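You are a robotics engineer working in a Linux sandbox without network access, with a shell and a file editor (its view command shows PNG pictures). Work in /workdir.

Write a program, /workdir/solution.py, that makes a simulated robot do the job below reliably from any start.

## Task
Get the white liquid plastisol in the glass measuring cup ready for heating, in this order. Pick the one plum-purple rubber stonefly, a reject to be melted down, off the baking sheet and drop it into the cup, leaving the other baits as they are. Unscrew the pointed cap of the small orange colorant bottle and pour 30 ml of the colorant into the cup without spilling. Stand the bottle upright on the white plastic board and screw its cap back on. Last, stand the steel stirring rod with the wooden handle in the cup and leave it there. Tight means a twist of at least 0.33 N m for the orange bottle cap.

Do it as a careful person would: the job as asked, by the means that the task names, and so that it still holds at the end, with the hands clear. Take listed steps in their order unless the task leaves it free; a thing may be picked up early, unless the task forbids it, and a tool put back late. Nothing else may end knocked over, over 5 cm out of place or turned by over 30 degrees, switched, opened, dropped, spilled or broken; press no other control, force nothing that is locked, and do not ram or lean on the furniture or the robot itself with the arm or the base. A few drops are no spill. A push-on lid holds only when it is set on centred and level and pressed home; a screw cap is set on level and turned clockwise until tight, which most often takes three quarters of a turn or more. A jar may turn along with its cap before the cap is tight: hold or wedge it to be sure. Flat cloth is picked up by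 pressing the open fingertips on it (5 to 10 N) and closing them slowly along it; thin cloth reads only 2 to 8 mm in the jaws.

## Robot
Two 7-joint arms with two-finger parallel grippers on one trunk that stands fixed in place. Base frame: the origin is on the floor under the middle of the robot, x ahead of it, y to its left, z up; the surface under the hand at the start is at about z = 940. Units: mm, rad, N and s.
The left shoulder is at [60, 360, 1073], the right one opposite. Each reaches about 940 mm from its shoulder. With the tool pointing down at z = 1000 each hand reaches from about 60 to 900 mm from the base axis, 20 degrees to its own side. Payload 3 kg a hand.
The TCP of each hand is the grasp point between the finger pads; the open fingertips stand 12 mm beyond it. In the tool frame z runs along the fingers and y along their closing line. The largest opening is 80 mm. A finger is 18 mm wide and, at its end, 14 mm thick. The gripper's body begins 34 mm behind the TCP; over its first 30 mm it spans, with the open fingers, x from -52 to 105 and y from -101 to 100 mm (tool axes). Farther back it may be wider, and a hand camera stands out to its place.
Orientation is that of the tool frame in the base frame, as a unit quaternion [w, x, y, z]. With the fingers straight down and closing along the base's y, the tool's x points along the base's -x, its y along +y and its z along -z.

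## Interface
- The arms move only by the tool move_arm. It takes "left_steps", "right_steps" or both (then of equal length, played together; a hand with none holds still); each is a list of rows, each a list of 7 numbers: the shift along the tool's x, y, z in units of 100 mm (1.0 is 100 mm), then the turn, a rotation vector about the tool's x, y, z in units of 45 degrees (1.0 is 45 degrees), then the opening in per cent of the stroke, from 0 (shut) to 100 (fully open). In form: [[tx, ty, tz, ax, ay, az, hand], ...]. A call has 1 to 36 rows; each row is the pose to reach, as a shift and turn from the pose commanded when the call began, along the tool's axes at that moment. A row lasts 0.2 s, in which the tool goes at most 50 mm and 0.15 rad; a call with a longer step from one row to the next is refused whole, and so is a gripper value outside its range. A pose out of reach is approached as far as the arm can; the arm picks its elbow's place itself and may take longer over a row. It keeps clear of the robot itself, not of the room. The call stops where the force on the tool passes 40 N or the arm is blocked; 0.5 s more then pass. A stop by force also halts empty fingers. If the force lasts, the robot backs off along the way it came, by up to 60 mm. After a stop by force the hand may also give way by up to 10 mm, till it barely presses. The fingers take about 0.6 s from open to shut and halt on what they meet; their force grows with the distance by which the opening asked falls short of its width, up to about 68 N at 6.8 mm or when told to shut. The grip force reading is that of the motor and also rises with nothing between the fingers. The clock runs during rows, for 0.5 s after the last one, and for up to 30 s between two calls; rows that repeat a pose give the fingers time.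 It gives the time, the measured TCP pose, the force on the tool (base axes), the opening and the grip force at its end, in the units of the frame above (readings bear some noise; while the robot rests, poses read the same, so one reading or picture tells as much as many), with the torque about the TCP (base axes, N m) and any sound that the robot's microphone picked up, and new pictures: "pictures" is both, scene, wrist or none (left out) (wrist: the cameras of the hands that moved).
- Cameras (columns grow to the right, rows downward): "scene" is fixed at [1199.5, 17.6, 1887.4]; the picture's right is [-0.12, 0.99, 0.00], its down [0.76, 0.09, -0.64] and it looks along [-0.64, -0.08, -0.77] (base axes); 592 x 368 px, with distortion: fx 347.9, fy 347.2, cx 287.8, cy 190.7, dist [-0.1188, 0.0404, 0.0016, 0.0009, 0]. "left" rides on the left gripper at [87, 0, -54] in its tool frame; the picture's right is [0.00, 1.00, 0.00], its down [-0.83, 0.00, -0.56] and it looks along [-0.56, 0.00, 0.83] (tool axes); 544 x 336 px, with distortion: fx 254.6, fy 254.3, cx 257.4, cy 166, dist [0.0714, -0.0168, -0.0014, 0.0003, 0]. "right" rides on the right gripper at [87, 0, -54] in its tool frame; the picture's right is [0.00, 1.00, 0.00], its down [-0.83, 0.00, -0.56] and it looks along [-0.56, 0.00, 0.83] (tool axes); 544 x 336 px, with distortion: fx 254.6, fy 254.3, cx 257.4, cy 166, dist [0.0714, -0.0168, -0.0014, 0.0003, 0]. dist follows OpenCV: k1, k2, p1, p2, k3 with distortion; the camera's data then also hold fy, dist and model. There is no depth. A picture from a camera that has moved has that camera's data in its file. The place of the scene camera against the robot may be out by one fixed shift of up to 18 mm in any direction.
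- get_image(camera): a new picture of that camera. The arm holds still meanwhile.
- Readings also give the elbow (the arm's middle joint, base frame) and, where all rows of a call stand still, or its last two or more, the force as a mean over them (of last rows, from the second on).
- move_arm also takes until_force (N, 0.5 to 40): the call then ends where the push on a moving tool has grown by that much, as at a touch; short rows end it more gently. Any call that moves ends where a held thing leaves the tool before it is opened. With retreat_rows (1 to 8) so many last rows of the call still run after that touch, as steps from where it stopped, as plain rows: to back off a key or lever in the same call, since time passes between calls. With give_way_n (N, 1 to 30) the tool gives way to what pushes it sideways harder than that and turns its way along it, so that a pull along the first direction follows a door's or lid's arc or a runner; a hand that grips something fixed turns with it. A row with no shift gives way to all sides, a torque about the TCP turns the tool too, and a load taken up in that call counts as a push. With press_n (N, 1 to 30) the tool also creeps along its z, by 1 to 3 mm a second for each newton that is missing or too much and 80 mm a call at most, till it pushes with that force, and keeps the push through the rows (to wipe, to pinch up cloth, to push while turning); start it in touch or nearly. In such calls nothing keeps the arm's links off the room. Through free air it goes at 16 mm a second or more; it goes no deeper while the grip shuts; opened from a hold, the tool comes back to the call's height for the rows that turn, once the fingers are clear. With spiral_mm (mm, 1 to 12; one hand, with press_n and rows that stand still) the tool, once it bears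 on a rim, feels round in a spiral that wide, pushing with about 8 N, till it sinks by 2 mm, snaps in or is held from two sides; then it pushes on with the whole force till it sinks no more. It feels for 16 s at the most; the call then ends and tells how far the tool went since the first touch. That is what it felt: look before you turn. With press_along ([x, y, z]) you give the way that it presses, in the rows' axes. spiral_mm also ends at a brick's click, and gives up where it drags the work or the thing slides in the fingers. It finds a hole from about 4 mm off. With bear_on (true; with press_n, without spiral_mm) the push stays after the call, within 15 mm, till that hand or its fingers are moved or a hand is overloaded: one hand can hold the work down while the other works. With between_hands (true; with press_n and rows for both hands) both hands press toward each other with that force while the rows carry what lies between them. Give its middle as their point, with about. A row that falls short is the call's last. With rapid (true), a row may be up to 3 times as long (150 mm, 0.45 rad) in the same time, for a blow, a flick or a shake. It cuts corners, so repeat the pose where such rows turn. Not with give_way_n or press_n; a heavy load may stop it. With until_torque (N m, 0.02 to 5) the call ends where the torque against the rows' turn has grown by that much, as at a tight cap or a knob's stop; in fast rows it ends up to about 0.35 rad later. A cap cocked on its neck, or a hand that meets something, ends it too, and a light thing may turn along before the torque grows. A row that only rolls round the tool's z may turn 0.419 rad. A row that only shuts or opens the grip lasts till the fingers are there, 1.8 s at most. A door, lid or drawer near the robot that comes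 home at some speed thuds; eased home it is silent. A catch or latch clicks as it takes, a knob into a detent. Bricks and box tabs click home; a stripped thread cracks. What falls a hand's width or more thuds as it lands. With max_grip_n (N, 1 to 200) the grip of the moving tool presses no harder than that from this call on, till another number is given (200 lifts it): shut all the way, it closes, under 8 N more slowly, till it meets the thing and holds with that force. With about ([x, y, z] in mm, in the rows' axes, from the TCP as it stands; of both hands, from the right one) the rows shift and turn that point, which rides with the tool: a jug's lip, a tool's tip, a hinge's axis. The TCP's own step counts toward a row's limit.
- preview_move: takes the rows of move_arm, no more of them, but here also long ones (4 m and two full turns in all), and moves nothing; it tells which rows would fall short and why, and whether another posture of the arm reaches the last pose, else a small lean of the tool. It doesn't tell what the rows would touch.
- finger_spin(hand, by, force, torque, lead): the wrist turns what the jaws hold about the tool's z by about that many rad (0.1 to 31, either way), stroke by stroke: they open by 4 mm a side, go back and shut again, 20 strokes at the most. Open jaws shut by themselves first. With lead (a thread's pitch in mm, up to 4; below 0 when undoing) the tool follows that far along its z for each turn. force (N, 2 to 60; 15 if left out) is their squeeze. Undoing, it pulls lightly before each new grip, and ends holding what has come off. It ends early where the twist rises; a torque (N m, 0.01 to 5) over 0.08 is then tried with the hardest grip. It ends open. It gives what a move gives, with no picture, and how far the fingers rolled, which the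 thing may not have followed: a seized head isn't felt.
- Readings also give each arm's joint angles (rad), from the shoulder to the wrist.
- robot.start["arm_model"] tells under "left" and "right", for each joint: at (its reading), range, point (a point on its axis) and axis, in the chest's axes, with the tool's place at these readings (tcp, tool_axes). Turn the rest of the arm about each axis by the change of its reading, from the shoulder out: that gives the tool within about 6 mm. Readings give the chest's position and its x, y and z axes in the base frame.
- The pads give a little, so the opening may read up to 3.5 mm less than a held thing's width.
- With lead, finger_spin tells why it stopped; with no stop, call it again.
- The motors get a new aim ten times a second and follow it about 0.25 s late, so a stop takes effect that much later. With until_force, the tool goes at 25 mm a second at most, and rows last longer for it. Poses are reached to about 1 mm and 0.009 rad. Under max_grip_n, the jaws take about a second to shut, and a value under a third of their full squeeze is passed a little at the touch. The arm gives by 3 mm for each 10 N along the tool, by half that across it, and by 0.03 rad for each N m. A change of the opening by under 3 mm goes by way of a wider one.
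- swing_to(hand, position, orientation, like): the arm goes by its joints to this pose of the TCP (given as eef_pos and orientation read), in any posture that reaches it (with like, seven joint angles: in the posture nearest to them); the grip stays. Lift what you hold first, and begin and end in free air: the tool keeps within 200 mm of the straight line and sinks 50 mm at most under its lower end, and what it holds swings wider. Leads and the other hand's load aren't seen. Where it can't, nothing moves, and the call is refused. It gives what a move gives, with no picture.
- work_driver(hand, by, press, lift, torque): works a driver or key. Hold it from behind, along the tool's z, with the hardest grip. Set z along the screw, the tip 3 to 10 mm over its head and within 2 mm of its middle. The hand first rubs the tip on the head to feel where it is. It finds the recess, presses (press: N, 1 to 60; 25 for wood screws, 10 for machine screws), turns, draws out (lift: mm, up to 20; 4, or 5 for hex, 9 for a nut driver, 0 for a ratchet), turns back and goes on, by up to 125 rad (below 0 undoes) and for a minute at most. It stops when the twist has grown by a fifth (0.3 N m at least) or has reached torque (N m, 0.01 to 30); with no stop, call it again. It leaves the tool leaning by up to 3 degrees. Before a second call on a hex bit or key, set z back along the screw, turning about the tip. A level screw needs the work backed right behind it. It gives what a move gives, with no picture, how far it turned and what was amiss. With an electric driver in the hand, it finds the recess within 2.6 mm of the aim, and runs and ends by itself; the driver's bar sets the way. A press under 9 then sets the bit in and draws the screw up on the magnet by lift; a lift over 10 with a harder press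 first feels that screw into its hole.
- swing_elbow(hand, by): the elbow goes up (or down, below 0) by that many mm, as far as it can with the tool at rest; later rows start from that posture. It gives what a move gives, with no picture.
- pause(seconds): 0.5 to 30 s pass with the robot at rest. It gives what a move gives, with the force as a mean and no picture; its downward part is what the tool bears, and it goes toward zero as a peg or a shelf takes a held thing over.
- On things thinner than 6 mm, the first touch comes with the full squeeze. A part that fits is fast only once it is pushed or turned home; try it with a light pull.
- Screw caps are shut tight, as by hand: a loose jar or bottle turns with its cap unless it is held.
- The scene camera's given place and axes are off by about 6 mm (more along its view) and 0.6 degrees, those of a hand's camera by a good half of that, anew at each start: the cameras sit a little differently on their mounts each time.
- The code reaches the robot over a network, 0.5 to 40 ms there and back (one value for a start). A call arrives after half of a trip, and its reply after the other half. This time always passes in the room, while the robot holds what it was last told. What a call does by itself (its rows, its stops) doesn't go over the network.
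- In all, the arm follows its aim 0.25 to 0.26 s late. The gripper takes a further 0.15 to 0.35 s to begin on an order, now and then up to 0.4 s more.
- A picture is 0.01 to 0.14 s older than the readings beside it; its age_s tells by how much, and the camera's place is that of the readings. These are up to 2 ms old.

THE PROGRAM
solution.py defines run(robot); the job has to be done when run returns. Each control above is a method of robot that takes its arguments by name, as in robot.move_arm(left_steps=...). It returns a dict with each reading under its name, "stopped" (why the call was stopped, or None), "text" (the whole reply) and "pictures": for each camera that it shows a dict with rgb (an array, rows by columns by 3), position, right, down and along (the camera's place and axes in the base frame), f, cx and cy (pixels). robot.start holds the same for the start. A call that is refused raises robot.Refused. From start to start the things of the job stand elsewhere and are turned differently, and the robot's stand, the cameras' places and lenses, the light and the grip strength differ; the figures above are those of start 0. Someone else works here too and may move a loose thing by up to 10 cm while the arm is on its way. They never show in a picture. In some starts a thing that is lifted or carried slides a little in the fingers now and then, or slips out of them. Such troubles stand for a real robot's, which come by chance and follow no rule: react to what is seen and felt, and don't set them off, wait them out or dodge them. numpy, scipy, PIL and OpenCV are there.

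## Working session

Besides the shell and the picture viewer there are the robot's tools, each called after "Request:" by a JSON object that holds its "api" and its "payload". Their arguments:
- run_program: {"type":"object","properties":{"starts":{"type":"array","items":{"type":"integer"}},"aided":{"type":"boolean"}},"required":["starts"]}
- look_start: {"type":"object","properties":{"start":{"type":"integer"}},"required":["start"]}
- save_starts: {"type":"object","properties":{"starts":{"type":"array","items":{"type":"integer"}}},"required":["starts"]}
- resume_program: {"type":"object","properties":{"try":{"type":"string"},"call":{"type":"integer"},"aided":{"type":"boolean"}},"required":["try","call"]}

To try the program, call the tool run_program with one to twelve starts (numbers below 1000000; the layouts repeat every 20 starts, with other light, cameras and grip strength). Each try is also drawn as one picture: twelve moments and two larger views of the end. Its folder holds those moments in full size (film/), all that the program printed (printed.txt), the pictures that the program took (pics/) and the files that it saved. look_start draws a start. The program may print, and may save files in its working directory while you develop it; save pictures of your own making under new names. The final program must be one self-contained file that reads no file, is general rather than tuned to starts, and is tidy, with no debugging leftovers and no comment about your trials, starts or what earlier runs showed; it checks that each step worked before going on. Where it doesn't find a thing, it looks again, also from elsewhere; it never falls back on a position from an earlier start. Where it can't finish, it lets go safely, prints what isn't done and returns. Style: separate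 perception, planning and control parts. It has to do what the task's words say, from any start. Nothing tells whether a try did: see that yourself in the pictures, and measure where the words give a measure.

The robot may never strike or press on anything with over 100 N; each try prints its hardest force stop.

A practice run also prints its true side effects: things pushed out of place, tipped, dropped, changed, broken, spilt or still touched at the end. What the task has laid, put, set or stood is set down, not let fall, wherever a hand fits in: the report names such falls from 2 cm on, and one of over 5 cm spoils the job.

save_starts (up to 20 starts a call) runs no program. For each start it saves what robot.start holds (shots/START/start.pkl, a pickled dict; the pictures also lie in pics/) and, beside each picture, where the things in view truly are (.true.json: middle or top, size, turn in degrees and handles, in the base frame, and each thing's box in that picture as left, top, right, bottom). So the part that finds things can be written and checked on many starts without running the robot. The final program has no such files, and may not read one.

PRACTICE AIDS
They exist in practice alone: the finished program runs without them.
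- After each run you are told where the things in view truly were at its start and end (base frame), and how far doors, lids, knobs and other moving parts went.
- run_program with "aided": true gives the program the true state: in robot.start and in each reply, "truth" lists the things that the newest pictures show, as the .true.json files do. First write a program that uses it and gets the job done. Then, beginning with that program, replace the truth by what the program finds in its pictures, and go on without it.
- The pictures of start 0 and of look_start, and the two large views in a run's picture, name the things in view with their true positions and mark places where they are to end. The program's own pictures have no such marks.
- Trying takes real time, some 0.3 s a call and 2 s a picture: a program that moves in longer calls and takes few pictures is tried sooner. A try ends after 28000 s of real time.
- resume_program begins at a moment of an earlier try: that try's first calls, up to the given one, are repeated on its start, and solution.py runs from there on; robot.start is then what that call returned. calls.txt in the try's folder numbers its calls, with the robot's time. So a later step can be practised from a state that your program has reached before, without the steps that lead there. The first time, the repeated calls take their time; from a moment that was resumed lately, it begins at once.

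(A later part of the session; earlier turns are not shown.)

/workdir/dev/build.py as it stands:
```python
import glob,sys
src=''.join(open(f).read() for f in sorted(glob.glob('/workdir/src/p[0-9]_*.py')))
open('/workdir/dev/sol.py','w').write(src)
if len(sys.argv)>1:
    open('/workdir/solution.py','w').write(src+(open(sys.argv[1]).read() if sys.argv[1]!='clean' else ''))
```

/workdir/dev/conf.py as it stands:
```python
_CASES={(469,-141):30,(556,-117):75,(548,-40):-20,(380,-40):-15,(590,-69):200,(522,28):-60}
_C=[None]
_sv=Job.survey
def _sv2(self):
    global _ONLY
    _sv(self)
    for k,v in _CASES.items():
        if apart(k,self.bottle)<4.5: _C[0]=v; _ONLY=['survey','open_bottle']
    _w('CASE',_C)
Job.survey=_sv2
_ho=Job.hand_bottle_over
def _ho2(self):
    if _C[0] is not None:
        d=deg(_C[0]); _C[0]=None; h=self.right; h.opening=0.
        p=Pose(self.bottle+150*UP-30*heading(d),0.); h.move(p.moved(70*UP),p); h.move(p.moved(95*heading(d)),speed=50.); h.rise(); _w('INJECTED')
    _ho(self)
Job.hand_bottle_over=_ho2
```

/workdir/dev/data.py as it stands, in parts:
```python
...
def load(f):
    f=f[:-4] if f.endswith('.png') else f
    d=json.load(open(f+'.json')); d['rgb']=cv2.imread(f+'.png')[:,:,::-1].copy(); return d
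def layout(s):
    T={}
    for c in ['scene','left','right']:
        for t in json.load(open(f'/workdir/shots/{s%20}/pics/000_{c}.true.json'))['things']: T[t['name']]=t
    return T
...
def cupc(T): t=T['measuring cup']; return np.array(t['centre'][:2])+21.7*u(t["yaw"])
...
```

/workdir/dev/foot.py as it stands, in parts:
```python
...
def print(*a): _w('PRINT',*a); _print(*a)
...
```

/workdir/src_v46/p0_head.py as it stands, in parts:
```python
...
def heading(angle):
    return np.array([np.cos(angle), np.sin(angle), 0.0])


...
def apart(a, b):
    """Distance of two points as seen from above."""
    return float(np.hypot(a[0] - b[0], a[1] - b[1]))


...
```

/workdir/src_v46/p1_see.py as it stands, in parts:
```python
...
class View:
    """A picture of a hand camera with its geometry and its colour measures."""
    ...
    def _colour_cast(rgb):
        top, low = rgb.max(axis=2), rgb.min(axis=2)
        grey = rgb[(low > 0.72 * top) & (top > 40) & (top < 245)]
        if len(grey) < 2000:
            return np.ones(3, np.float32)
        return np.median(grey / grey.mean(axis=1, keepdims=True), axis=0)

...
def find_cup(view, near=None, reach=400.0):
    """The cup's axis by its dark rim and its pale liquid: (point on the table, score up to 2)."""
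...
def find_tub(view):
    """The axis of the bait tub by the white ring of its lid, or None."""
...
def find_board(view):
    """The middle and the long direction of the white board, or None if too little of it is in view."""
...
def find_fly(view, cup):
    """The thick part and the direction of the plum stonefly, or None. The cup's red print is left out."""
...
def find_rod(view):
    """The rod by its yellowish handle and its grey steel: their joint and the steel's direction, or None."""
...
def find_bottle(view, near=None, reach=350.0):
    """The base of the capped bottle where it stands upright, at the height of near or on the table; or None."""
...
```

```bash
cd /workdir; sed -n 380,720p src/p4_job.py
```

```text
        """See that the cap stands where it can be gripped beside the bottle; if it does not, stand it on its rest."""
        hand, rest = self.right, self.stand.cap_rest
        for _ in range(4):
            hand.set_down()
            self.cap = self.search_cap()
            if self.cap_grip(beside_bottle=True):
                return
            self.take_cap(beside_bottle=False)
            hand.rest = self.cap_pose(cap_settings(rest, self.cap, hand.pose.tilt), beside_bottle=False) or rest
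            self.cap = self.cap_at_rest()
        raise Setback("the cap does not stay upright on the board")

    def take_cap(self, beside_bottle):
        """Bring the open fingers close over the cap, following it if it is elsewhere, and grip it."""
        hand, settled = self.right, False
        hand.opening, hand.rest = CAP_OPENING, None
        for _ in range(6):
            grip = self.cap_grip(beside_bottle)
            if grip is None:
                raise Setback("the cap cannot be gripped where it is")
            hand.hover(grip.moved(60 * UP))
            if settled:
                break
            seen = find_cap(hand.look())
            if seen is None and beside_bottle:
                raise Setback("the cap is not where it was put")
            seen = seen or self.search_cap()
            settled = apart(seen.point, self.cap.point) < 5 and (seen.side is None) == (self.cap.side is None)
            self.cap = seen
        else:
            raise Setback("the cap cannot be made out steadily")
        if hand.pinch(grip, 8.0, sounding=14.0 if self.cap.side is None else 0.0) is not None:
            hand.grip(0.0)
        if not hand.holds(2 * CAP_RADIUS):
            raise Setback("the fingers have not got the cap")

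    # ---- Pouring ----

    def pour(self):
        """Pour most of the colorant, and then what the level in the cup shows to be missing."""
        hand = self.left
        self.stand_by()
        base, axis = self.bottle_in_hand()
        yaw = hand.model.outward(self.cup) + self.stand.hand_side * deg(100)

        def tipped(pitch):
            return pour_pose(self.cup, yaw, deg(pitch), base, axis)

        hand.move(tipped(20).moved(40 * UP), tipped(45), tipped(60), speed=150.0)
        levels, poured = [persist(lambda: self.ready_to_pour(tipped), 3)], 0.0
        for goal in (COLORANT_ML - 10, COLORANT_ML, COLORANT_ML):
            if poured < goal - 3.5:
                self.tip_out(tipped, goal - poured)
                poured = self.gauge_pour(levels, poured, goal)
        self.stand_by()
        hand.move(tipped(60), tipped(45), tipped(20).moved(40 * UP), self.bottle_wait(), speed=150.0)
        if poured < COLORANT_ML - 5:
            raise Setback(f"only {poured:.0f} ml have run out of the bottle")

    def gauge_pour(self, levels, poured, goal):
        """How much has run in all, after a pour that was to bring it from poured to goal; adds to the levels seen."""
        if levels[0] is not None:
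            levels.append(find_level(self.right.look(), self.cup))
            seen, lift = added_volume(levels[0], levels[-1]), ML_PER_MM * (levels[-1].spots - levels[-2].spots)
            if seen is not None and seen > poured + 2:
                print(f"The level in the cup has risen by {seen:.1f} ml in all.")
                return goal + LEVEL_TRUST * (seen - goal)
            if np.isfinite(lift):
                print(f"The spots on the liquid have risen by {lift:.1f} ml more.")
                return goal if lift > 0.25 * (goal - poured) else poured
        print(f"The level in the cup cannot be read; by the pouring time {goal:.0f} ml have run.")
        return goal

    def tip_out(self, tipped, volume):
        hand = self.left
        stop = hand.play([tipped(pitch) for pitch in plan_tipping(volume)])
        if stop:
            hand.move(tipped(READY_PITCH), turn_speed=0.7)
            raise Setback(f"the pouring hand was stopped ({stop})")
        self.rig.call("pause", seconds=2.0)

    def ready_to_pour(self, tipped):
        """Tip the bottle over the cup till it nearly runs; returns the level as the right camera sees it, or None."""
        left, right, level = self.left, self.right, None
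        self.follow_cup(lambda: tipped(READY_PITCH))
        swept = left.balls(tipped(60), tipped(STEEPEST_PITCH))
        gauge = plan_gauge(right.model, self.cup, self.cup_handle, self.obstacles(with_bottle=False), swept)
        if gauge is not None:
            try:
                right.opening = 0.0
                right.move(gauge.moved(110 * UP), slack=20.0)
                right.reach(gauge, speed=120.0)
                level = find_level(right.look(), self.cup)
            except Setback:
                self.stand_by()
        if not shows_cup_at(left.look(), self.cup):
            self.stand_by()
            raise Setback("the cup is no longer under the bottle")
        return level

    def stand_by(self):
        """Take the right hand high over the board, away from the cup."""
        self.right.rise(TRAVEL_Z + 60)
        self.right.move(Pose(self.board.point + [-90, -130, 290], deg(20)), slack=60.0)

    # ---- Closing the bottle ----

    def stand_bottle(self):
        hand = self.left
        persist(self.tidy_cap)
        if self.lower_bottle() < self.board.point[2] - 7:
            self.withdraw_bottle()
            self.choose_stand((self.stand.hand_side,))
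            persist(self.tidy_cap)
            self.lower_bottle()
        hand.release(2 * BOTTLE_RADIUS + 6)
        self.rig.call("pause", seconds=1.0)
        hand.grip(0.0, 6.0)
        hand.grip(0.0)
        seen = find_standing_bottle(hand.look(), at_height(hand.position, self.board.point[2]))
        if not hand.holds(2 * BOTTLE_RADIUS):
            raise Setback("the bottle is not standing between the fingers")
        along_pads = heading(hand.pose.yaw)
        depth = 0.0 if seen is None else (seen - hand.position) @ along_pads
        self.bottle = at_height(hand.position + depth * along_pads, self.board.point[2])

    def lower_bottle(self):
        """Lower the bottle upright over its place till it meets something; returns the height of its base."""
        hand, stand = self.left, self.stand.pose
        self.right.park()
        hand.move(stand.at(HANDOVER_Z), speed=150.0)
        base, axis = self.bottle_in_hand()
        standing = Pose.placing(base, at_height(stand.position, self.board.point[2]), stand.yaw,
                                stand.tilt + np.clip(np.arctan2(axis[2], axis[0]), -0.12, 0.12))
        hand.move(standing.moved(22 * UP), speed=90.0)
        if not hand.feel(standing.moved(-18 * UP), speed=15.0):
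            raise Setback("the bottle has not met the board")
        hand.rest = hand.pose
        return hand.pose.point(base)[2]

    def close_bottle(self):
        left, right = self.left, self.right
        persist(self.screw_cap_on, 6)
        right.grip(CAP_OPENING)
        right.move(right.pose.moved(60 * UP), speed=100.0)
        right.park()
        left.release(WIDE_OPEN)
        left.rest = None
        back = left.pose.shifted([40, 0, -8])
        left.move(back, back.at(TRAVEL_Z + 50), speed=100.0)
        left.move(self.bottle_wait())
        left.park()
        persist(self.check_bottle)
        right.park()

    def check_bottle(self):
        """See that the capped bottle stands on the board, and put it back if it has been moved."""
        def find(view):
            return find_bottle(view, self.bottle, 130.0)

        hand = self.right
        hand.set_down()
        seen = find(hand.look_from(self.bottle + [-160, 0, 320], 0.0, deg(5)))
        if seen is None:
            seen, _ = self.search("the capped bottle", find, (hand,), self.bottle + [-110, 0, 390])
        self.bottle = self.on_surface(seen)
        if not is_within(self.board, seen, BOARD_WHITE_LENGTH - 2 * BOTTLE_RADIUS, BOARD_WIDTH - 2 * BOTTLE_RADIUS):
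            self.take_bottle_by_cap()
            self.bottle = self.on_surface(self.stand.pose.position)
            hand.rest = Pose(self.bottle + CAP_GRIP * UP, hand.pose.yaw)
            raise Setback("the bottle had been moved off its place")

    def screw_cap_on(self):
        hand = self.right
        if not hand.holds(2 * CAP_RADIUS) and apart(hand.position, self.bottle) < 15 and self.cap_is_on_neck():
            self.unscrew()
        if not hand.holds(2 * CAP_RADIUS):
            self.fetch_cap()
        over = self.turning_pose(self.bottle + (BOTTLE_HEIGHT + 20) * UP)
        hand.rise(over.position[2])
        hand.move(over.moved(40 * UP), over)
        self.seat_cap(over)
        hand.release(TURNING_OPENING)
        hand.rest = None
        self.tighten_cap(Pose(at_height((hand.position + self.bottle) / 2, self.bottle[2] + CAP_GRIP + 2.5), over.yaw))

    def fetch_cap(self):
        """Pick up the cap. If that fails beside the left arm, the bottle makes way till the cap is on its rest again."""
        try:
            persist(lambda: self.take_cap(beside_bottle=True), 2)
        except Setback:
            self.right.set_down()
            self.right.park()
            self.withdraw_bottle()
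            self.stand_bottle()
            raise

    def tighten_cap(self, on_cap):
        """Turn the seated cap till it is tight; a cap that is tight within half a turn is cocked on its neck."""
        hand, total, tight = self.right, 0.0, False
        hand.reach(on_cap.at(hand.position[2]), on_cap, speed=60.0)
        for _ in range(3):
            account, rolled = hand.spin(14.0, 25.0, CAP_TORQUE)
            total, tight = total + rolled, "rose to the torque" in account
            if tight and total >= 3.0:
                return
            hand.grip(TURNING_OPENING)
            hand.reach(on_cap.at(hand.position[2]), on_cap, speed=60.0)
            if tight:
                break
        raise Setback("the cap has not gone on straight and tight")

    def seat_cap(self, over):
        """Feel the height of the mouth with the cap held off centre, then feel the cap down over the neck."""
        hand, lowest = self.right, self.bottle[2] + CAP_GRIP - 8
        beside = over.shifted([0, 6, 0])
        hand.reach(beside.at(self.bottle[2] + CAP_GRIP + 19), speed=60.0)
        if not hand.feel(beside.at(lowest), force=2.0, speed=8.0):
            raise Setback("the cap has not met the bottle")
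        mouth = hand.position[2]
        for x, y in ((0, 0), (4, 0), (-4, 0), (0, 4), (0, -4)):
            aim = over.shifted([x, y, 0])
            hand.move(hand.pose.at(mouth + 3))
            hand.reach(aim.at(mouth + 3))
            hand.feel(aim.at(lowest), force=2.0, speed=8.0)
            if hand.position[2] > mouth - 3:
                hand.spiral(force=5.0, width=4.0)
            if hand.position[2] < mouth - 3:
                return
        raise Setback("the cap does not go over the neck")

    # ---- The rod ----

    def stand_rod(self):
        self.rod = self.recall("the rod", find_rod, "left", (0, 1, 2, 3))
        persist(self.carry_rod, 7)
        self.left.park()

    def carry_rod(self):
        hand = self.left
        hand.set_down()
        hand.park()
        self.measure_cup()
        way = next(self.rod_ways(HANDLE_WAYS), None)
        if way is None:
            self.shift_rod()
            way = next(self.rod_ways(HANDLE_WAYS), None)
        if way is None:
            raise Setback("there is no room to grip the rod's handle")
        grip = self.take_rod(way)
        hand.rise(TRAVEL_Z + 60)
        persist(lambda: self.lower_rod(grip), 2)
        hand.grip(ROD_OPENING)
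        hand.rest = None
        self.rig.call("pause", seconds=1.0)
        hand.move(hand.pose.shifted([0, 0, -70]), speed=90.0)
        hand.move(Pose(hand.position + 110 * UP, hand.pose.yaw, deg(25)), slack=40.0)
        for offset in ((0, 0, 420), (0, 60, 440), (60, -30, 440)):
            if standing_rod_score(hand.look_down(self.cup + offset), self.cup) > 0.7:
                return
        raise Setback("the rod is not to be seen standing in the cup")

    def rod_ways(self, ways):
        """Find the rod from straight above; returns those of the ways in which it can be gripped, the best first."""
        for _ in range(5):
            rod, view = self.search("the rod", find_rod, (self.left,), at_height(self.rod.point, LOOK_Z))
            settled, self.rod = apart(rod.point, self.rod.point) < 25, rod
            if settled:
                return clear_rod_ways(self.left.model, rod, ways, self.obstacles() + self.snags, find_free_table(view))
        raise Setback("the rod cannot be made out steadily")

    def take_rod(self, way):
        """Grip the lying rod in that way; returns the hand's pose."""
        hand, grip = self.left, rod_grip(self.left.model, self.rod, *way)
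        width = ROD_STEEL_WIDTH if way[0] > 0 else ROD_HANDLE_WIDTH
        hand.rise()
        hand.opening = ROD_OPENING
        hand.move(grip.at(TRAVEL_Z))
        if hand.pinch(grip, 8.0) is None:
            self.snags += [post(point, 20.0, SHEET_RIM) for point in fingertips(grip, ROD_OPENING)]
            raise Setback("the fingers came down on something beside the rod")
        if hand.holds(width):
            hand.grip(0.0)
        if not hand.holds(width):
            raise Setback("the rod is not where it was")
        return hand.pose

    def shift_rod(self):
        """Take the rod wherever there is room for the hand, and lay it where its handle can be gripped."""
        hand = self.left
        free_table = find_free_table(hand.look_down(at_height(0.8 * self.cup + 0.2 * self.board.point, TABLE_Z + 380)))
        for way in islice(self.rod_ways(SHIFTING_WAYS), 12):
            laid = plan_rod_place(hand.model, self.rod, way, self.obstacles(), free_table)
            if laid is not None:
                height = self.take_rod(way).position[2]
                self.rod, hand.rest = laid, rod_grip(hand.model, laid, *way).at(height)
                hand.set_down()
                return
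        raise Setback("there is no room to shift the rod")

    def lower_rod(self, grip):
        """Feel the rod down to the cup's floor; if it meets the rim or the wall first, slide it on at a slant."""
        hand = self.left
        self.measure_cup(400.0)
        path = plan_rod_entry(hand.model, self.cup, self.cup_handle, self.rod, grip)
        if path is None:
            raise Setback("the arm cannot bring the rod into the cup")
        high, above, inside, leaning = path
        hand.move(Pose(at_height(high.position, TRAVEL_Z + 110), high.yaw), high)
        if not hand.holds(ROD_HANDLE_WIDTH):
            raise Setback("the rod has slipped out of the fingers")
        hand.move(above, speed=100.0)
        hand.feel(inside, leaning, leaning.moved(-25 * UP), force=2.0, speed=25.0)
        for slant in (0.5, -0.5):
            if -6 < hand.position[2] - leaning.position[2] < 40:
                hand.feel(hand.pose.moved(25 * (slant * heading(leaning.yaw) - UP)), force=2.5, speed=15.0)
        if hand.position[2] > leaning.position[2] + 20 or not shows_liquid_round_rod(hand.look()):
            hand.move(hand.pose.moved(15 * UP), above, high, speed=80.0)
            raise Setback("the rod has not gone down into the cup")


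def run(robot):
    job = Job(robot)
    steps = [("finding the things", job.survey),
             ("dropping the stonefly into the cup", job.drop_fly),
             ("unscrewing the cap", job.open_bottle),
             ("pouring the colorant", job.pour),
             ("standing the bottle on the board", job.stand_bottle),
             ("screwing the cap on", job.close_bottle),
             ("standing the rod in the cup", job.stand_rod)]
    for index, (_, step) in enumerate(steps):
        try:
            step()
        except (Setback, ValueError) as trouble:
            job.let_go()
            print(f"Not done: {'; '.join(name for name, _ in steps[index:])}. Reason: {trouble}.")
            return
    print("Done.")
```

```bash
cd /workdir; : > dev/conf.py; python3 dev/build.py clean; nproc; cat shots/500/pics/000_left.true.json | head -c 1500; echo; cat src/p3_hand.py
```

```text
2
{"time_s": 0.0, "things": [{"name": "plum stonefly", "centre": [739.0, 183.0, 947.0], "size": [36.0, 8.0, 7.0], "yaw": 37.0, "tilt": 0, "foot_top_z": [944.0, 951.0], "box": [236, 168, 253, 185]}, {"name": "measuring cup", "centre": [469.0, -47.0, 998.0], "size": [154.0, 111.0, 116.0], "yaw": -126.0, "tilt": 0, "foot_top_z": [940.0, 1056.0], "handles": [[509.0, 8.0, 1012.0]], "box": [-34, -13, 130, 92]}, {"name": "orange colorant bottle", "centre": [546.0, 64.0, 1003.0], "size": [44.0, 44.0, 126.0], "yaw": 126.0, "tilt": 0, "foot_top_z": [940.0, 1066.0], "box": [140, 77, 186, 125]}, {"name": "white board", "top": [778.0, -297.0, 950.0], "size": [260.0, 190.0], "yaw": -45.0}, {"name": "stirring rod", "centre": [374.0, 105.0, 948.0], "size": [222.0, 18.0, 16.0], "yaw": 45.0, "tilt": 0, "foot_top_z": [940.0, 956.0], "box": [200, -6, 240, 33]}, {"name": "orange bottle cap", "centre": [546.0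, 64.0, 1080.0], "size": [24.0, 24.0, 43.0], "yaw": 126.0, "tilt": 0, "foot_top_z": [1058.0, 1101.0], "box": [138, 108, 159, 131]}, {"name": "tub lid", "centre": [738.0, 55.0, 999.0], "size": [114.0, 114.0, 12.0], "yaw": -45.0, "tilt": 0, "foot_top_z": [993.0, 1005.0], "box": [150, 169, 208, 216]}, {"name": "black stonefly", "centre": [675.0, 321.0, 947.0], "size": [22.0, 7.0, 6.0], "yaw": 10.0, "tilt": 0, "foot_top_z": [944.0, 950.0], "box": [306, 146, 315, 159]}]}
# ========================================= Control ==========================================

ROW_TIME, ROW_SHIFT, ROW_TURN, MOST_ROWS = 0.2, 48.0, 0.145, 36
PARKING = {"left": (450.0, 360.0, TABLE_Z + 330), "right": (380.0, -560.0, TABLE_Z + 330)}


class Setback(Exception):
    """Something did not go as planned."""


class Rig:
    """The robot and its newest readings."""

    def __init__(self, robot):
        self.robot, self.reading = robot, dict(robot.start)

    def call(self, control, **arguments):
        try:
            reply = getattr(self.robot, control)(**arguments)
        except self.robot.Refused as refusal:
            raise Setback(f"{control} was refused: {refusal}") from refusal
        self.reading.update(reply)
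        return reply


class Hand:
    """One arm with its gripper and its camera."""

    def __init__(self, rig, side):
        self.rig, self.side = rig, side
        self.model = ArmModel(rig.reading, side)
        self.mount_error, self.opening, self.near_yaw = np.zeros(6), WIDE_OPEN, 0.0
        self.rest = None        # the pose in which what the fingers hold can be set down

    def read(self, name):
        return np.array(self.rig.reading[f"{self.side}_{name}"], float)

    @property
    def gap(self):
        return float(self.read("finger_gap"))

    @property
    def position(self):
        return self.read("eef_pos")

    @property
    def axes(self):
        return Rotation.from_quat(np.roll(self.read("orientation"), -1)).as_matrix()

    @property
    def pose(self):
        axes = self.axes
        yaw = self.near_yaw + wrap(bearing(axes[:, 1]) - np.pi / 2 - self.near_yaw)
        return Pose(self.position, yaw, float(np.arctan2(axes[2, 0], -axes[2, 2])))

    def balls(self, *poses):
        """Balls that cover the arm as it stands, and in each of the poses."""
        return swept_balls(self.model, [self.pose, *poses], self.read("joint angles"), self.gap)

    def holds(self, width):
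        """Whether the fingers are shut on a thing of that width, for which their pads give a little."""
        return abs(self.gap - width + 0.8) < 2.8

    def miss(self, pose):
        """How far the hand is from the pose, counting a turn as the shift that it makes 60 mm from the TCP."""
        turn = Rotation.from_matrix(self.axes.T @ pose.axes).magnitude()
        return max(np.linalg.norm(self.position - pose.position), 60 * turn)

    def is_over(self, pose):
        """Whether the hand is nearly in that pose but for its height."""
        return self.miss(pose.at(self.position[2])) < 15

    def send(self, steps, **options):
        """One call with a row for each step, which is a shift and a turn in the tool's axes."""
        rows = [np.r_[step[:3] / 100, step[3:] / deg(45), 100 * self.opening / WIDE_OPEN].tolist() for step in steps]
        return self.rig.call("move_arm", **{f"{self.side}_steps": rows}, **options)

    def play(self, path, **options):
        """Play the poses, one a row, as far as the arm follows. Returns why the robot stopped on the way, or None."""
        while path:
            position, axes, steps, self.near_yaw = self.position, self.axes, [], self.pose.yaw
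            for pose in path:
                turn = Rotation.from_matrix(axes.T @ pose.axes).as_rotvec()
                if steps and np.linalg.norm(turn) > 2.0:
                    break
                steps.append(np.r_[(pose.position - position) @ axes, turn])
            parts = int(max(np.linalg.norm(steps[0][:3]) / ROW_SHIFT, np.linalg.norm(steps[0][3:]) / ROW_TURN)) + 1
            lead_in = [steps[0] * part / parts for part in range(1, parts)]
            steps = steps[:MOST_ROWS - len(lead_in)]
            reply = self.send(lead_in + steps, **options)
            self.near_yaw = self.pose.yaw
            if reply["stopped"] or self.miss(path[len(steps) - 1]) > 40:
                return reply["stopped"]
            path = path[len(steps):]
        return None

    def line(self, poses, speed, turn_speed):
        path = [self.pose]
        for pose in poses:
            last = path[-1]
            time = max(np.linalg.norm(pose.position - last.position) / speed,
                       np.hypot(pose.yaw - last.yaw, pose.tilt - last.tilt) / turn_speed)
            count = int(time / ROW_TIME) + 1
            path += [last.towards(pose, (row + 1) / count) for row in range(count)]
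        return path[1:] + path[-1:]

    def move(self, *poses, speed=210.0, turn_speed=0.6, slack=8.0):
        """Go through the poses on straight lines, ending within slack of the last."""
        stop = self.play(self.line(poses, speed, turn_speed))
        miss = self.miss(poses[-1])
        if stop or miss > slack:
            raise Setback(f"the {self.side} hand ended {miss:.0f} mm short ({stop or 'out of reach'})")

    def reach(self, *poses, **speeds):
        """Move, and then make up for the small miss that a long move leaves."""
        self.move(*poses, **speeds)
        for _ in range(3):
            if np.linalg.norm(self.position - poses[-1].position) > 0.7:
                self.move(poses[-1])

    def swing(self, pose, joints):
        """Go by the joints to the pose, into the posture nearest to the given one."""
        orientation = np.roll(Rotation.from_matrix(pose.axes).as_quat(), 1)
        reply = self.rig.call("swing_to", hand=self.side, position=pose.position.tolist(),
                              orientation=orientation.tolist(), like=joints.tolist())
        self.near_yaw = pose.yaw
        if reply["stopped"]:
            raise Setback(f"the {self.side} arm was stopped ({reply['stopped']})")

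    def feel(self, *poses, force=4.0, speed=20.0, turn_speed=0.2):
        """Go slowly through the poses till the hand touches something; returns whether it did."""
        stop = self.play(self.line(poses, speed, turn_speed), until_force=force)
        if stop and "force" not in stop:
            raise Setback(f"the {self.side} hand was stopped ({stop})")
        return bool(stop)

    def spiral(self, force, width):
        """Press along the fingers and feel round for a hole."""
        self.send(np.zeros((3, 6)), press_n=force, spiral_mm=width)

    def grip(self, opening, force=200.0):
        """Bring the fingers to the opening (0 shuts them on what is there); returns their gap."""
        self.opening = opening
        self.send(np.zeros((1, 6)), max_grip_n=force)
        return self.gap

    def release(self, opening):
        """Ease the grip and then open it in two steps, so that the pads do not flick what they held."""
        self.grip(min(self.grip(0.0, 4.0) + 6, opening))
        if opening > self.opening + 3:
            self.grip(opening)

    def spin(self, by, force, torque):
        """Turn a cap along its thread; returns the robot's account of it and how far the fingers rolled."""
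        reply = self.rig.call("finger_spin", hand=self.side, by=by, force=force, torque=torque, lead=np.copysign(3.0, by))
        self.near_yaw = self.model.outward(self.position) + self.model.mirror * self.read("joint angles")[6]
        return reply["text"], float(reply["fingers rolled"])

    def look(self):
        return View(self.rig.call("get_image", camera=self.side)["pictures"][self.side], self.gap, self.mount_error)

    def rise(self, z=TRAVEL_Z):
        if self.position[2] < z - 5:
            path = plan_way(self.model, self.pose, self.pose.at(z), self.read("joint angles"))
            self.move(*path, speed=150.0, slack=15.0 + max(z - TRAVEL_Z, 0))

    def look_from(self, place, yaw, tilt):
        self.rise()
        self.move(*plan_way(self.model, self.pose, camera_pose(place, yaw, tilt)), slack=60.0)
        return self.look()

    def look_down(self, place):
        return self.look_from(place, *plan_look_down(self.model, place, self.pose.yaw))

    def park(self):
        """Take the arm out of the other's way, with its elbow up."""
        rest = Pose(np.array(PARKING[self.side]), 0.0)
        if np.linalg.norm(self.position - rest.position) > 20:
            self.rise(TRAVEL_Z + 110)
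            self.swing(rest, self.model.solve(rest))

    def hover(self, pose, z=TRAVEL_Z):
        """Go to a pose close over the table, by way of the height z unless the hand is nearly there."""
        if not self.is_over(pose):
            self.rise(z)
            self.move(*plan_way(self.model, self.pose, pose.at(z)), slack=40.0)
        self.move(*plan_way(self.model, pose.at(self.position[2]), pose)[:-1], pose, speed=140.0)

    def pinch(self, grip, force, sounding=0.0):
        """Lower the fingers to the grip, or to the surface within sounding under it, and shut them gently.

        Returns their gap, or None if they came down on something.
        """
        self.reach(grip.moved(30 * UP), speed=120.0)
        if self.feel(grip.moved(-sounding * UP), force=3.0, speed=10.0):
            if self.position[2] > grip.position[2] + 3:
                return None
            self.move(self.pose.moved(1.2 * UP))
        self.rest = self.pose
        return self.grip(0.0, force)

    def set_down(self):
        """Put what the fingers hold on its resting place, and rise; a wrist that has flipped is unwound by parking."""
        rest = self.rest
        if rest is not None and self.gap > 1.5:
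            if not self.is_over(rest) or self.position[2] > rest.position[2] + 70:
                self.hover(rest.moved(70 * UP), np.clip(self.position[2] + 130, TRAVEL_Z, TRAVEL_Z + 145))
            if self.feel(rest.moved(-6 * UP), force=2.5, speed=20.0):
                self.move(self.pose.moved(1.0 * UP))
            self.release(min(self.gap + 20, WIDE_OPEN))
        self.rest = None
        self.rise()
        if abs(self.read("joint angles")[4]) > 1.2:
            self.park()
```

```bash
cd /workdir; cat > dev/s1.py <<'E'
import sys; sys.path.insert(0,'/workdir/dev')
from data import *; import sol,warnings
warnings.simplefilter('ignore')
np.set_printoptions(precision=2,suppress=True)
for s in range(500,560):
    row=[]
    for c in ('left','right'):
        f=f'/workdir/shots/{s}/pics/000_{c}.png'; p=load(f); v=sol.View(p,80,np.zeros(6))
        rgb=p['rgb'].astype(np.float32); g=rgb.mean(2)
        cast=sol.View._colour_cast(cv2.GaussianBlur(rgb,(0,0),.6))
        lap=np.abs(cv2.Laplacian(cv2.GaussianBlur(g,(0,0),.7),cv2.CV_32F))
        noise=np.median(np.abs(g-cv2.medianBlur(g,3)))
        row.append('%s med%3d p95 %3d sat%.2f cast %s sh%.1f n%.1f'%(c[0],np.median(g),np.percentile(g,95),(rgb.max(2)>250).mean(),cast,np.percentile(lap,99.5),noise))
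    print(s,' | '.join(row))
E
python3 dev/s1.py
```

```text
500 l med115 p95 243 sat0.06 cast [1.07 1.01 0.93] sh57.9 n0.3 | r med124 p95 219 sat0.00 cast [1.07 1.02 0.91] sh40.2 n0.3
501 l med108 p95 203 sat0.00 cast [1.02 1.   0.99] sh19.7 n0.3 | r med134 p95 241 sat0.00 cast [1.01 1.01 0.99] sh48.0 n0.3
502 l med119 p95 227 sat0.02 cast [1.02 0.99 0.99] sh51.7 n0.3 | r med130 p95 221 sat0.01 cast [0.97 0.99 1.04] sh24.6 n0.3
503 l med103 p95 207 sat0.02 cast [1.02 1.01 0.97] sh36.2 n0.3 | r med127 p95 227 sat0.00 cast [1.04 1.   0.96] sh26.2 n0.3
504 l med119 p95 253 sat0.07 cast [1.04 0.99 0.97] sh45.7 n0.3 | r med110 p95 193 sat0.00 cast [1.01 1.   1.  ] sh32.3 n0.3
505 l med113 p95 238 sat0.05 cast [1.04 1.   0.96] sh40.6 n0.3 | r med122 p95 219 sat0.02 cast [0.9  1.03 1.07] sh36.7 n0.3
506 l med107 p95 197 sat0.00 cast [1.03 1.01 0.96] sh38.2 n0.3 | r med159 p95 254 sat0.10 cast [1.01 1.   0.99] sh25.7 n0.3
507 l med125 p95 253 sat0.07 cast [1.01 1.01 0.98] sh36.7 n0.3 | r med112 p95 198 sat0.00 cast [1.04 1.02 0.95] sh34.7 n0.3
508 l med114 p95 233 sat0.00 cast [1.   0.98 1.02] sh31.8 n0.3 | r med152 p95 254 sat0.08 cast [1.   1.02 0.98] sh38.4 n0.3
509 l med108 p95 205 sat0.00 cast [0.99 1.   1.01] sh35.5 n0.3 | r med145 p95 254 sat0.08 cast [1.01 1.   0.99] sh44.0 n0.3
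510 l med124 p95 239 sat0.01 cast [1.03 1.   0.97] sh46.4 n0.3 | r med140 p95 248 sat0.06 cast [1. 1. 1.] sh50.4 n0.3
511 l med125 p95 227 sat0.08 cast [1.04 0.99 0.98] sh42.0 n0.3 | r med129 p95 221 sat0.00 cast [1.02 1.   0.98] sh30.7 n0.3
512 l med106 p95 218 sat0.00 cast [1.01 1.01 0.98] sh50.6 n0.3 | r med109 p95 198 sat0.00 cast [1.02 1.   0.98] sh29.3 n0.3
513 l med107 p95 189 sat0.00 cast [1.09 1.   0.91] sh38.3 n0.3 | r med128 p95 222 sat0.00 cast [1.03 1.   0.96] sh23.6 n0.3
514 l med110 p95 228 sat0.00 cast [1.03 1.   0.97] sh45.7 n0.3 | r med109 p95 198 sat0.00 cast [1.06 1.01 0.93] sh25.7 n0.3
515 l med122 p95 240 sat0.05 cast [1.03 0.99 0.99] sh38.5 n0.3 | r med131 p95 233 sat0.01 cast [1. 1. 1.] sh49.8 n0.3
516 l med122 p95 234 sat0.06 cast [1.08 0.99 0.94] sh48.6 n0.3 | r med131 p95 223 sat0.00 cast [1.04 1.02 0.95] sh29.6 n0.3
517 l med106 p95 207 sat0.00 cast [1.03 1.01 0.97] sh30.3 n0.3 | r med131 p95 218 sat0.00 cast [0.99 1.01 1.  ] sh47.7 n0.3
518 l med124 p95 242 sat0.05 cast [1.05 0.99 0.96] sh43.8 n0.3 | r med 97 p95 170 sat0.00 cast [1.06 0.99 0.94] sh24.3 n0.3
519 l med114 p95 237 sat0.01 cast [1.04 0.99 0.97] sh41.1 n0.3 | r med107 p95 205 sat0.00 cast [1.03 0.99 0.98] sh28.8 n0.3
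520 l med 84 p95 189 sat0.00 cast [1.02 1.   0.98] sh33.5 n0.3 | r med116 p95 210 sat0.00 cast [1.02 1.01 0.97] sh26.2 n0.3
521 l med146 p95 254 sat0.15 cast [0.99 1.   1.01] sh58.4 n0.3 | r med122 p95 221 sat0.01 cast [1.01 1.   1.  ] sh37.9 n0.3
522 l med109 p95 208 sat0.00 cast [1.05 1.   0.95] sh47.9 n0.3 | r med129 p95 221 sat0.00 cast [1.07 1.   0.93] sh41.1 n0.3
523 l med113 p95 237 sat0.06 cast [1.13 0.99 0.88] sh31.1 n0.3 | r med120 p95 213 sat0.00 cast [1.05 1.01 0.94] sh49.6 n0.3
524 l med108 p95 226 sat0.00 cast [1.04 1.   0.97] sh49.9 n0.3 | r med137 p95 226 sat0.00 cast [1.03 1.   0.98] sh17.5 n0.3
525 l med121 p95 216 sat0.06 cast [1.1  0.99 0.91] sh31.1 n0.3 | r med124 p95 219 sat0.00 cast [1.07 1.   0.93] sh41.8 n0.3
526 l med140 p95 253 sat0.07 cast [1.01 0.99 1.  ] sh36.1 n0.3 | r med118 p95 209 sat0.00 cast [1. 1. 1.] sh33.8 n0.3
527 l med126 p95 240 sat0.04 cast [1.07 1.01 0.92] sh43.4 n0.3 | r med133 p95 236 sat0.00 cast [1.04 1.01 0.95] sh38.4 n0.3
528 l med116 p95 191 sat0.02 cast [1.01 0.99 1.  ] sh24.5 n0.3 | r med134 p95 230 sat0.01 cast [0.94 1.02 1.04] sh42.4 n0.3
529 l med118 p95 231 sat0.00 cast [1. 1. 1.] sh48.4 n0.3 | r med117 p95 208 sat0.00 cast [0.96 1.   1.04] sh31.7 n0.3
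530 l med105 p95 210 sat0.00 cast [1.03 0.98 0.99] sh45.1 n0.3 | r med110 p95 204 sat0.00 cast [1. 1. 1.] sh25.6 n0.3
531 l med107 p95 204 sat0.00 cast [0.99 0.99 1.02] sh36.9 n0.3 | r med149 p95 253 sat0.08 cast [0.98 1.01 1.01] sh27.9 n0.3
532 l med 91 p95 192 sat0.00 cast [1.07 0.99 0.95] sh35.3 n0.3 | r med 92 p95 169 sat0.00 cast [1.05 1.   0.96] sh32.2 n0.3
533 l med117 p95 210 sat0.03 cast [1.01 0.99 1.01] sh39.7 n0.3 | r med118 p95 205 sat0.00 cast [1.09 0.98 0.94] sh31.3 n0.3
534 l med123 p95 223 sat0.03 cast [1.03 1.   0.97] sh38.3 n0.3 | r med110 p95 205 sat0.00 cast [1.02 1.02 0.97] sh30.4 n0.3
535 l med133 p95 248 sat0.07 cast [1.01 1.   0.99] sh33.5 n0.3 | r med122 p95 213 sat0.00 cast [0.98 1.01 1.01] sh38.4 n0.3
536 l med126 p95 245 sat0.05 cast [1. 1. 1.] sh32.2 n0.3 | r med136 p95 235 sat0.02 cast [1.   1.01 1.  ] sh41.1 n0.3
537 l med114 p95 230 sat0.03 cast [1.07 0.99 0.94] sh34.4 n0.3 | r med138 p95 236 sat0.00 cast [1.01 1.   0.99] sh21.4 n0.3
538 l med120 p95 239 sat0.02 cast [0.99 1.   1.01] sh24.2 n0.3 | r med134 p95 230 sat0.00 cast [0.99 1.01 1.  ] sh30.6 n0.3
539 l med128 p95 254 sat0.07 cast [1.02 0.99 0.99] sh29.1 n0.3 | r med121 p95 221 sat0.00 cast [1.03 0.99 0.98] sh33.4 n0.3
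540 l med133 p95 253 sat0.16 cast [1.08 1.   0.92] sh40.8 n0.3 | r med129 p95 226 sat0.00 cast [1.02 1.01 0.98] sh42.7 n0.3
541 l med122 p95 241 sat0.07 cast [1.11 0.99 0.9 ] sh47.7 n0.3 | r med113 p95 203 sat0.00 cast [1.07 1.   0.93] sh20.7 n0.3
542 l med129 p95 243 sat0.05 cast [1.   1.01 0.99] sh45.2 n0.3 | r med135 p95 231 sat0.00 cast [1.03 1.   0.97] sh49.6 n0.3
543 l med126 p95 253 sat0.14 cast [1.08 1.   0.91] sh33.1 n0.3 | r med118 p95 201 sat0.00 cast [1.07 1.01 0.92] sh43.8 n0.3
544 l med123 p95 243 sat0.05 cast [1.04 1.01 0.95] sh53.2 n0.3 | r med134 p95 230 sat0.00 cast [1.03 1.   0.98] sh36.7 n0.3
545 l med129 p95 249 sat0.06 cast [1.06 1.   0.94] sh40.5 n0.3 | r med144 p95 253 sat0.07 cast [1.05 1.   0.95] sh41.3 n0.3
546 l med105 p95 216 sat0.00 cast [1.06 0.99 0.96] sh37.2 n0.3 | r med116 p95 210 sat0.00 cast [1.06 1.   0.95] sh38.1 n0.3
547 l med123 p95 245 sat0.07 cast [1.08 0.99 0.93] sh50.1 n0.3 | r med117 p95 214 sat0.00 cast [1.03 1.01 0.96] sh40.6 n0.3
548 l med144 p95 254 sat0.16 cast [1.03 1.   0.97] sh31.6 n0.3 | r med129 p95 218 sat0.00 cast [0.98 1.01 1.01] sh35.1 n0.3
549 l med123 p95 248 sat0.05 cast [1.02 0.99 0.99] sh40.8 n0.3 | r med111 p95 201 sat0.00 cast [1.05 0.99 0.96] sh34.3 n0.3
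550 l med132 p95 253 sat0.08 cast [1.05 1.01 0.94] sh40.7 n0.3 | r med134 p95 242 sat0.05 cast [1.06 1.01 0.93] sh40.1 n0.3
551 l med 96 p95 173 sat0.00 cast [1.03 0.99 0.97] sh38.8 n0.3 | r med121 p95 204 sat0.00 cast [1.04 0.99 0.97] sh36.5 n0.3
552 l med 85 p95 194 sat0.00 cast [1.03 1.01 0.96] sh38.9 n0.3 | r med103 p95 182 sat0.00 cast [1.03 1.01 0.96] sh23.6 n0.3
553 l med129 p95 247 sat0.15 cast [1.1  0.99 0.91] sh40.2 n0.3 | r med125 p95 221 sat0.00 cast [1.07 1.01 0.92] sh33.8 n0.3
554 l med136 p95 254 sat0.09 cast [1.04 0.99 0.97] sh31.7 n0.3 | r med124 p95 223 sat0.00 cast [0.97 1.01 1.01] sh24.5 n0.3
555 l med109 p95 233 sat0.01 cast [0.98 0.99 1.03] sh31.3 n0.3 | r med109 p95 199 sat0.00 cast [1.01 1.   0.99] sh18.5 n0.3
556 l med108 p95 201 sat0.00 cast [0.94 1.   1.06] sh31.8 n0.3 | r med120 p95 208 sat0.00 cast [0.99 1.   1.01] sh37.4 n0.3
557 l med111 p95 201 sat0.00 cast [1.02 0.99 0.99] sh36.2 n0.3 | r med137 p95 236 sat0.04 cast [0.99 1.   1.01] sh38.6 n0.3
558 l med 98 p95 207 sat0.00 cast [1.02 0.99 0.99] sh28.6 n0.3 | r med135 p95 238 sat0.05 cast [0.98 1.   1.02] sh45.1 n0.3
559 l med143 p95 254 sat0.12 cast [1.05 1.   0.95] sh36.5 n0.3 | r med118 p95 205 sat0.00 cast [1.02 1.01 0.97] sh27.3 n0.3
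```

```bash
cd /workdir; cat > dev/s2.py <<'E'
import sys; sys.path.insert(0,'/workdir/dev')
from data import *; import sol,warnings
from multiprocessing import Pool
warnings.simplefilter('ignore')
np.set_printoptions(precision=2,suppress=True)
def inview(t,m=0):
    b=t.get('box'); return b is not None and b[0]>m and b[1]>m and b[2]<544-m and b[3]<336-m
def one(s):
    out=[]
    L=layout(s)
    for c in ('left','right'):
        f=f'/workdir/shots/{s}/pics/000_{c}.png'; p=load(f); v=sol.View(p,80,np.zeros(6))
        T={t['name']:t for t in json.load(open(f[:-4]+'.true.json'))['things']}
        cup=np.r_[cupc(L),940]
        t=T.get('orange colorant bottle')
        if t and inview(t):
            r=sol.find_bottle(v); out.append('%s:bot %s'%(c[0],'NONE' if r is None else '%.0f'%sol.apart(r,t['centre'])))
        t=T.get('plum stonefly')
        if t and inview(t) and c=='left':
            r=sol.find_fly(v,cup); out.append('%s:fly %s'%(c[0],'NONE' if r is None else '%.0f'%sol.apart(r.point,t['centre'])))
        t=T.get('measuring cup')
        if t and inview(t,-10):
            r,q=sol.find_cup(v); out.append('%s:cup %.0f q%.2f'%(c[0],sol.apart(r,cup),q))
        t=T.get('stirring rod')
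        if t and inview(t):
            r=sol.find_rod(v); out.append('%s:rod %s'%(c[0],'NONE' if r is None else '%.0f'%sol.apart(r.point+39*sol.heading(r.yaw),t['centre'])))
        t=T.get('tub lid')
        if t and inview(t) and c=='left':
            r=sol.find_tub(v); out.append('%s:tub %s'%(c[0],'NONE' if r is None else '%.0f'%sol.apart(r,t['centre'])))
        if c=='right':
            r=sol.find_board(v); out.append('brd %s'%('NONE' if r is None else '%.0f'%sol.apart(r.point,L['white board']['top'])))
    return s,out
with Pool(2) as P:
    for s,o in sorted(P.map(one,range(500,560)),key=lambda x:(x[0]%20,x[0])): print(s,' '.join(o))
E
time OMP_NUM_THREADS=1 python3 dev/s2.py
```

```text
500 l:bot 4 l:fly 5 l:tub 2 r:bot 3 brd 3
520 l:bot 5 l:fly 9 l:cup 2 q1.09 r:bot 3 brd 4
540 l:bot 0 l:fly 6 l:cup 4 q1.13 r:bot 3 r:cup 3 q1.62 brd 4
501 l:bot 5 l:fly 8 l:cup 11 q0.99 l:tub 5 r:bot 2 brd 3
521 l:bot 6 l:fly 5 l:cup 6 q0.96 r:bot 2 r:cup 5 q1.21 brd 4
541 l:bot 7 l:fly 8 l:cup 8 q1.02 l:tub 12 brd 6
502 l:fly 5 l:tub 10 brd 7
522 l:fly 7 l:tub 4 r:bot 3 r:cup 351 q0.60 brd 2
542 l:fly 6 l:tub 2 r:bot 4 brd 5
503 l:fly 5 l:tub 3 r:cup 6 q1.28 brd 3
523 l:bot 8 l:fly 7 l:cup 3 q1.14 l:rod 6 l:tub 7 r:cup 6 q1.27 brd 0
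543 l:bot 7 l:fly 12 l:cup 10 q1.18 l:rod 11 l:tub 11 r:bot 2 r:cup 8 q1.26 r:rod NONE brd 8
504 l:bot 2 l:fly 4 l:cup 2 q1.16 brd 2
524 l:bot 11 l:fly 4 l:cup 7 q1.47 l:tub 7 brd 6
544 l:bot 1 l:fly 5 l:cup 2 q1.64 brd 1
505 l:bot 4 l:fly 6 r:bot 3 brd 3
525 l:bot 5 l:fly 8 l:tub 1 r:bot NONE brd 6
545 l:bot 6 l:fly 8 l:cup 5 q1.39 l:tub 12 r:bot NONE brd 8
506 l:bot 5 l:fly 7 l:cup 6 q0.81 r:bot NONE brd 8
526 l:bot 7 l:fly 10 l:cup 5 q1.60 r:bot 3 brd 6
546 l:bot 5 l:fly 1 l:cup 310 q0.76 l:tub 7 r:bot 3 brd 2
507 l:bot 8 l:fly 2 l:cup 9 q1.38 r:bot 4 r:cup 7 q1.36 brd 6
527 l:bot 9 l:fly 9 l:cup 5 q1.75 r:bot 5 r:cup 12 q1.33 brd 5
547 l:bot 9 l:fly 9 l:cup 4 q1.38 r:bot 4 brd 4
508 l:bot 4 l:fly 6 r:bot 4 brd 3
528 l:bot 3 l:fly 7 l:tub 1 r:bot 8 brd 10
548 l:bot 4 l:fly 2 l:tub 6 brd 3
509 l:bot 5 l:fly 4 l:cup 271 q0.67 l:tub 4 r:bot 3 brd 7
529 l:bot 9 l:fly 6 l:tub 10 r:bot 5 brd 8
549 l:bot 3 l:fly 4 l:tub 4 r:bot 6 r:cup 7 q1.12 brd 5
510 l:bot 6 l:fly 2 l:cup 3 q1.12 r:bot 2 brd 1
530 l:bot 2 l:fly 4 l:cup 2 q1.59 r:bot 9 brd 11
550 l:bot 2 l:fly 6 l:cup 2 q1.04 l:tub 2 r:bot 6 r:rod NONE brd 10
511 l:fly 10 brd 5
531 l:fly 5 l:tub 5 brd 4
551 l:fly 10 l:tub 6 brd 3
512 l:fly 1 l:cup 6 q1.33 r:cup 3 q1.12 brd 3
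532 l:bot 5 l:fly 7 l:cup 4 q1.29 r:bot 6 r:cup 11 q1.16 brd 8
552 l:bot 11 l:fly 5 l:cup 7 q1.12 r:bot 4 r:cup 7 q1.00 brd 5
513 l:fly 11 l:tub 5 r:bot 4 r:rod 1 brd 5
533 l:fly 8 l:tub 4 r:bot 8 brd 8
553 l:bot 4 l:fly 3 l:rod 5 l:tub 8 r:bot 3 brd 6
514 l:fly 13 l:cup 11 q1.14 r:bot 4 brd 5
534 l:fly 2 l:tub 9 r:bot 1 r:cup 6 q1.07 brd 4
554 l:fly 5 l:cup 3 q1.02 l:tub 5 r:bot 6 brd 7
515 l:fly 9 l:tub 5 r:bot 1 brd 5
535 l:bot 4 l:fly 10 l:cup 4 q0.98 r:bot 4 brd 8
555 l:fly 6 l:tub 10 r:bot 2 r:cup 3 q1.10 brd 2
516 l:bot 3 l:fly 7 l:tub 1 r:bot 1 brd 3
536 l:bot 7 l:fly 7 l:tub 9 r:bot 1 brd 2
556 l:bot 3 l:fly 2 l:tub 8 r:bot 4 brd 4
517 l:bot 5 l:fly 13 l:cup 3 q1.12 l:tub 6 r:bot 7 brd 5
537 l:bot 6 l:fly 4 l:tub 6 r:bot 4 brd 5
557 l:bot 8 l:fly 5 l:tub 10 r:bot 7 r:cup 4 q1.14 brd 7
518 l:bot 3 l:fly 8 l:cup 4 q1.21 r:bot 4 brd 3
538 l:bot 7 l:fly 3 l:tub 7 r:bot 2 brd 4
558 l:bot 6 l:fly 6 r:bot 4 r:cup 4 q1.10 brd 4
519 l:bot 4 l:fly 4 l:cup 3 q1.06 l:tub 7 r:bot 2 r:cup 4 q1.09 brd 3
539 l:bot 8 l:fly 6 l:tub 12 r:bot 4 r:cup 2 q1.01 brd 5
559 l:bot 3 l:fly 6 l:tub 1 r:bot 2 brd 3
real	0m23.390s
user	0m38.974s
sys	0m5.749s
```

```bash
cd /workdir; python3 dev/build.py dev/foot.py; df -h /workdir | tail -1
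```

```text
/dev/vda        252G  2.5G   79G   3% /
```

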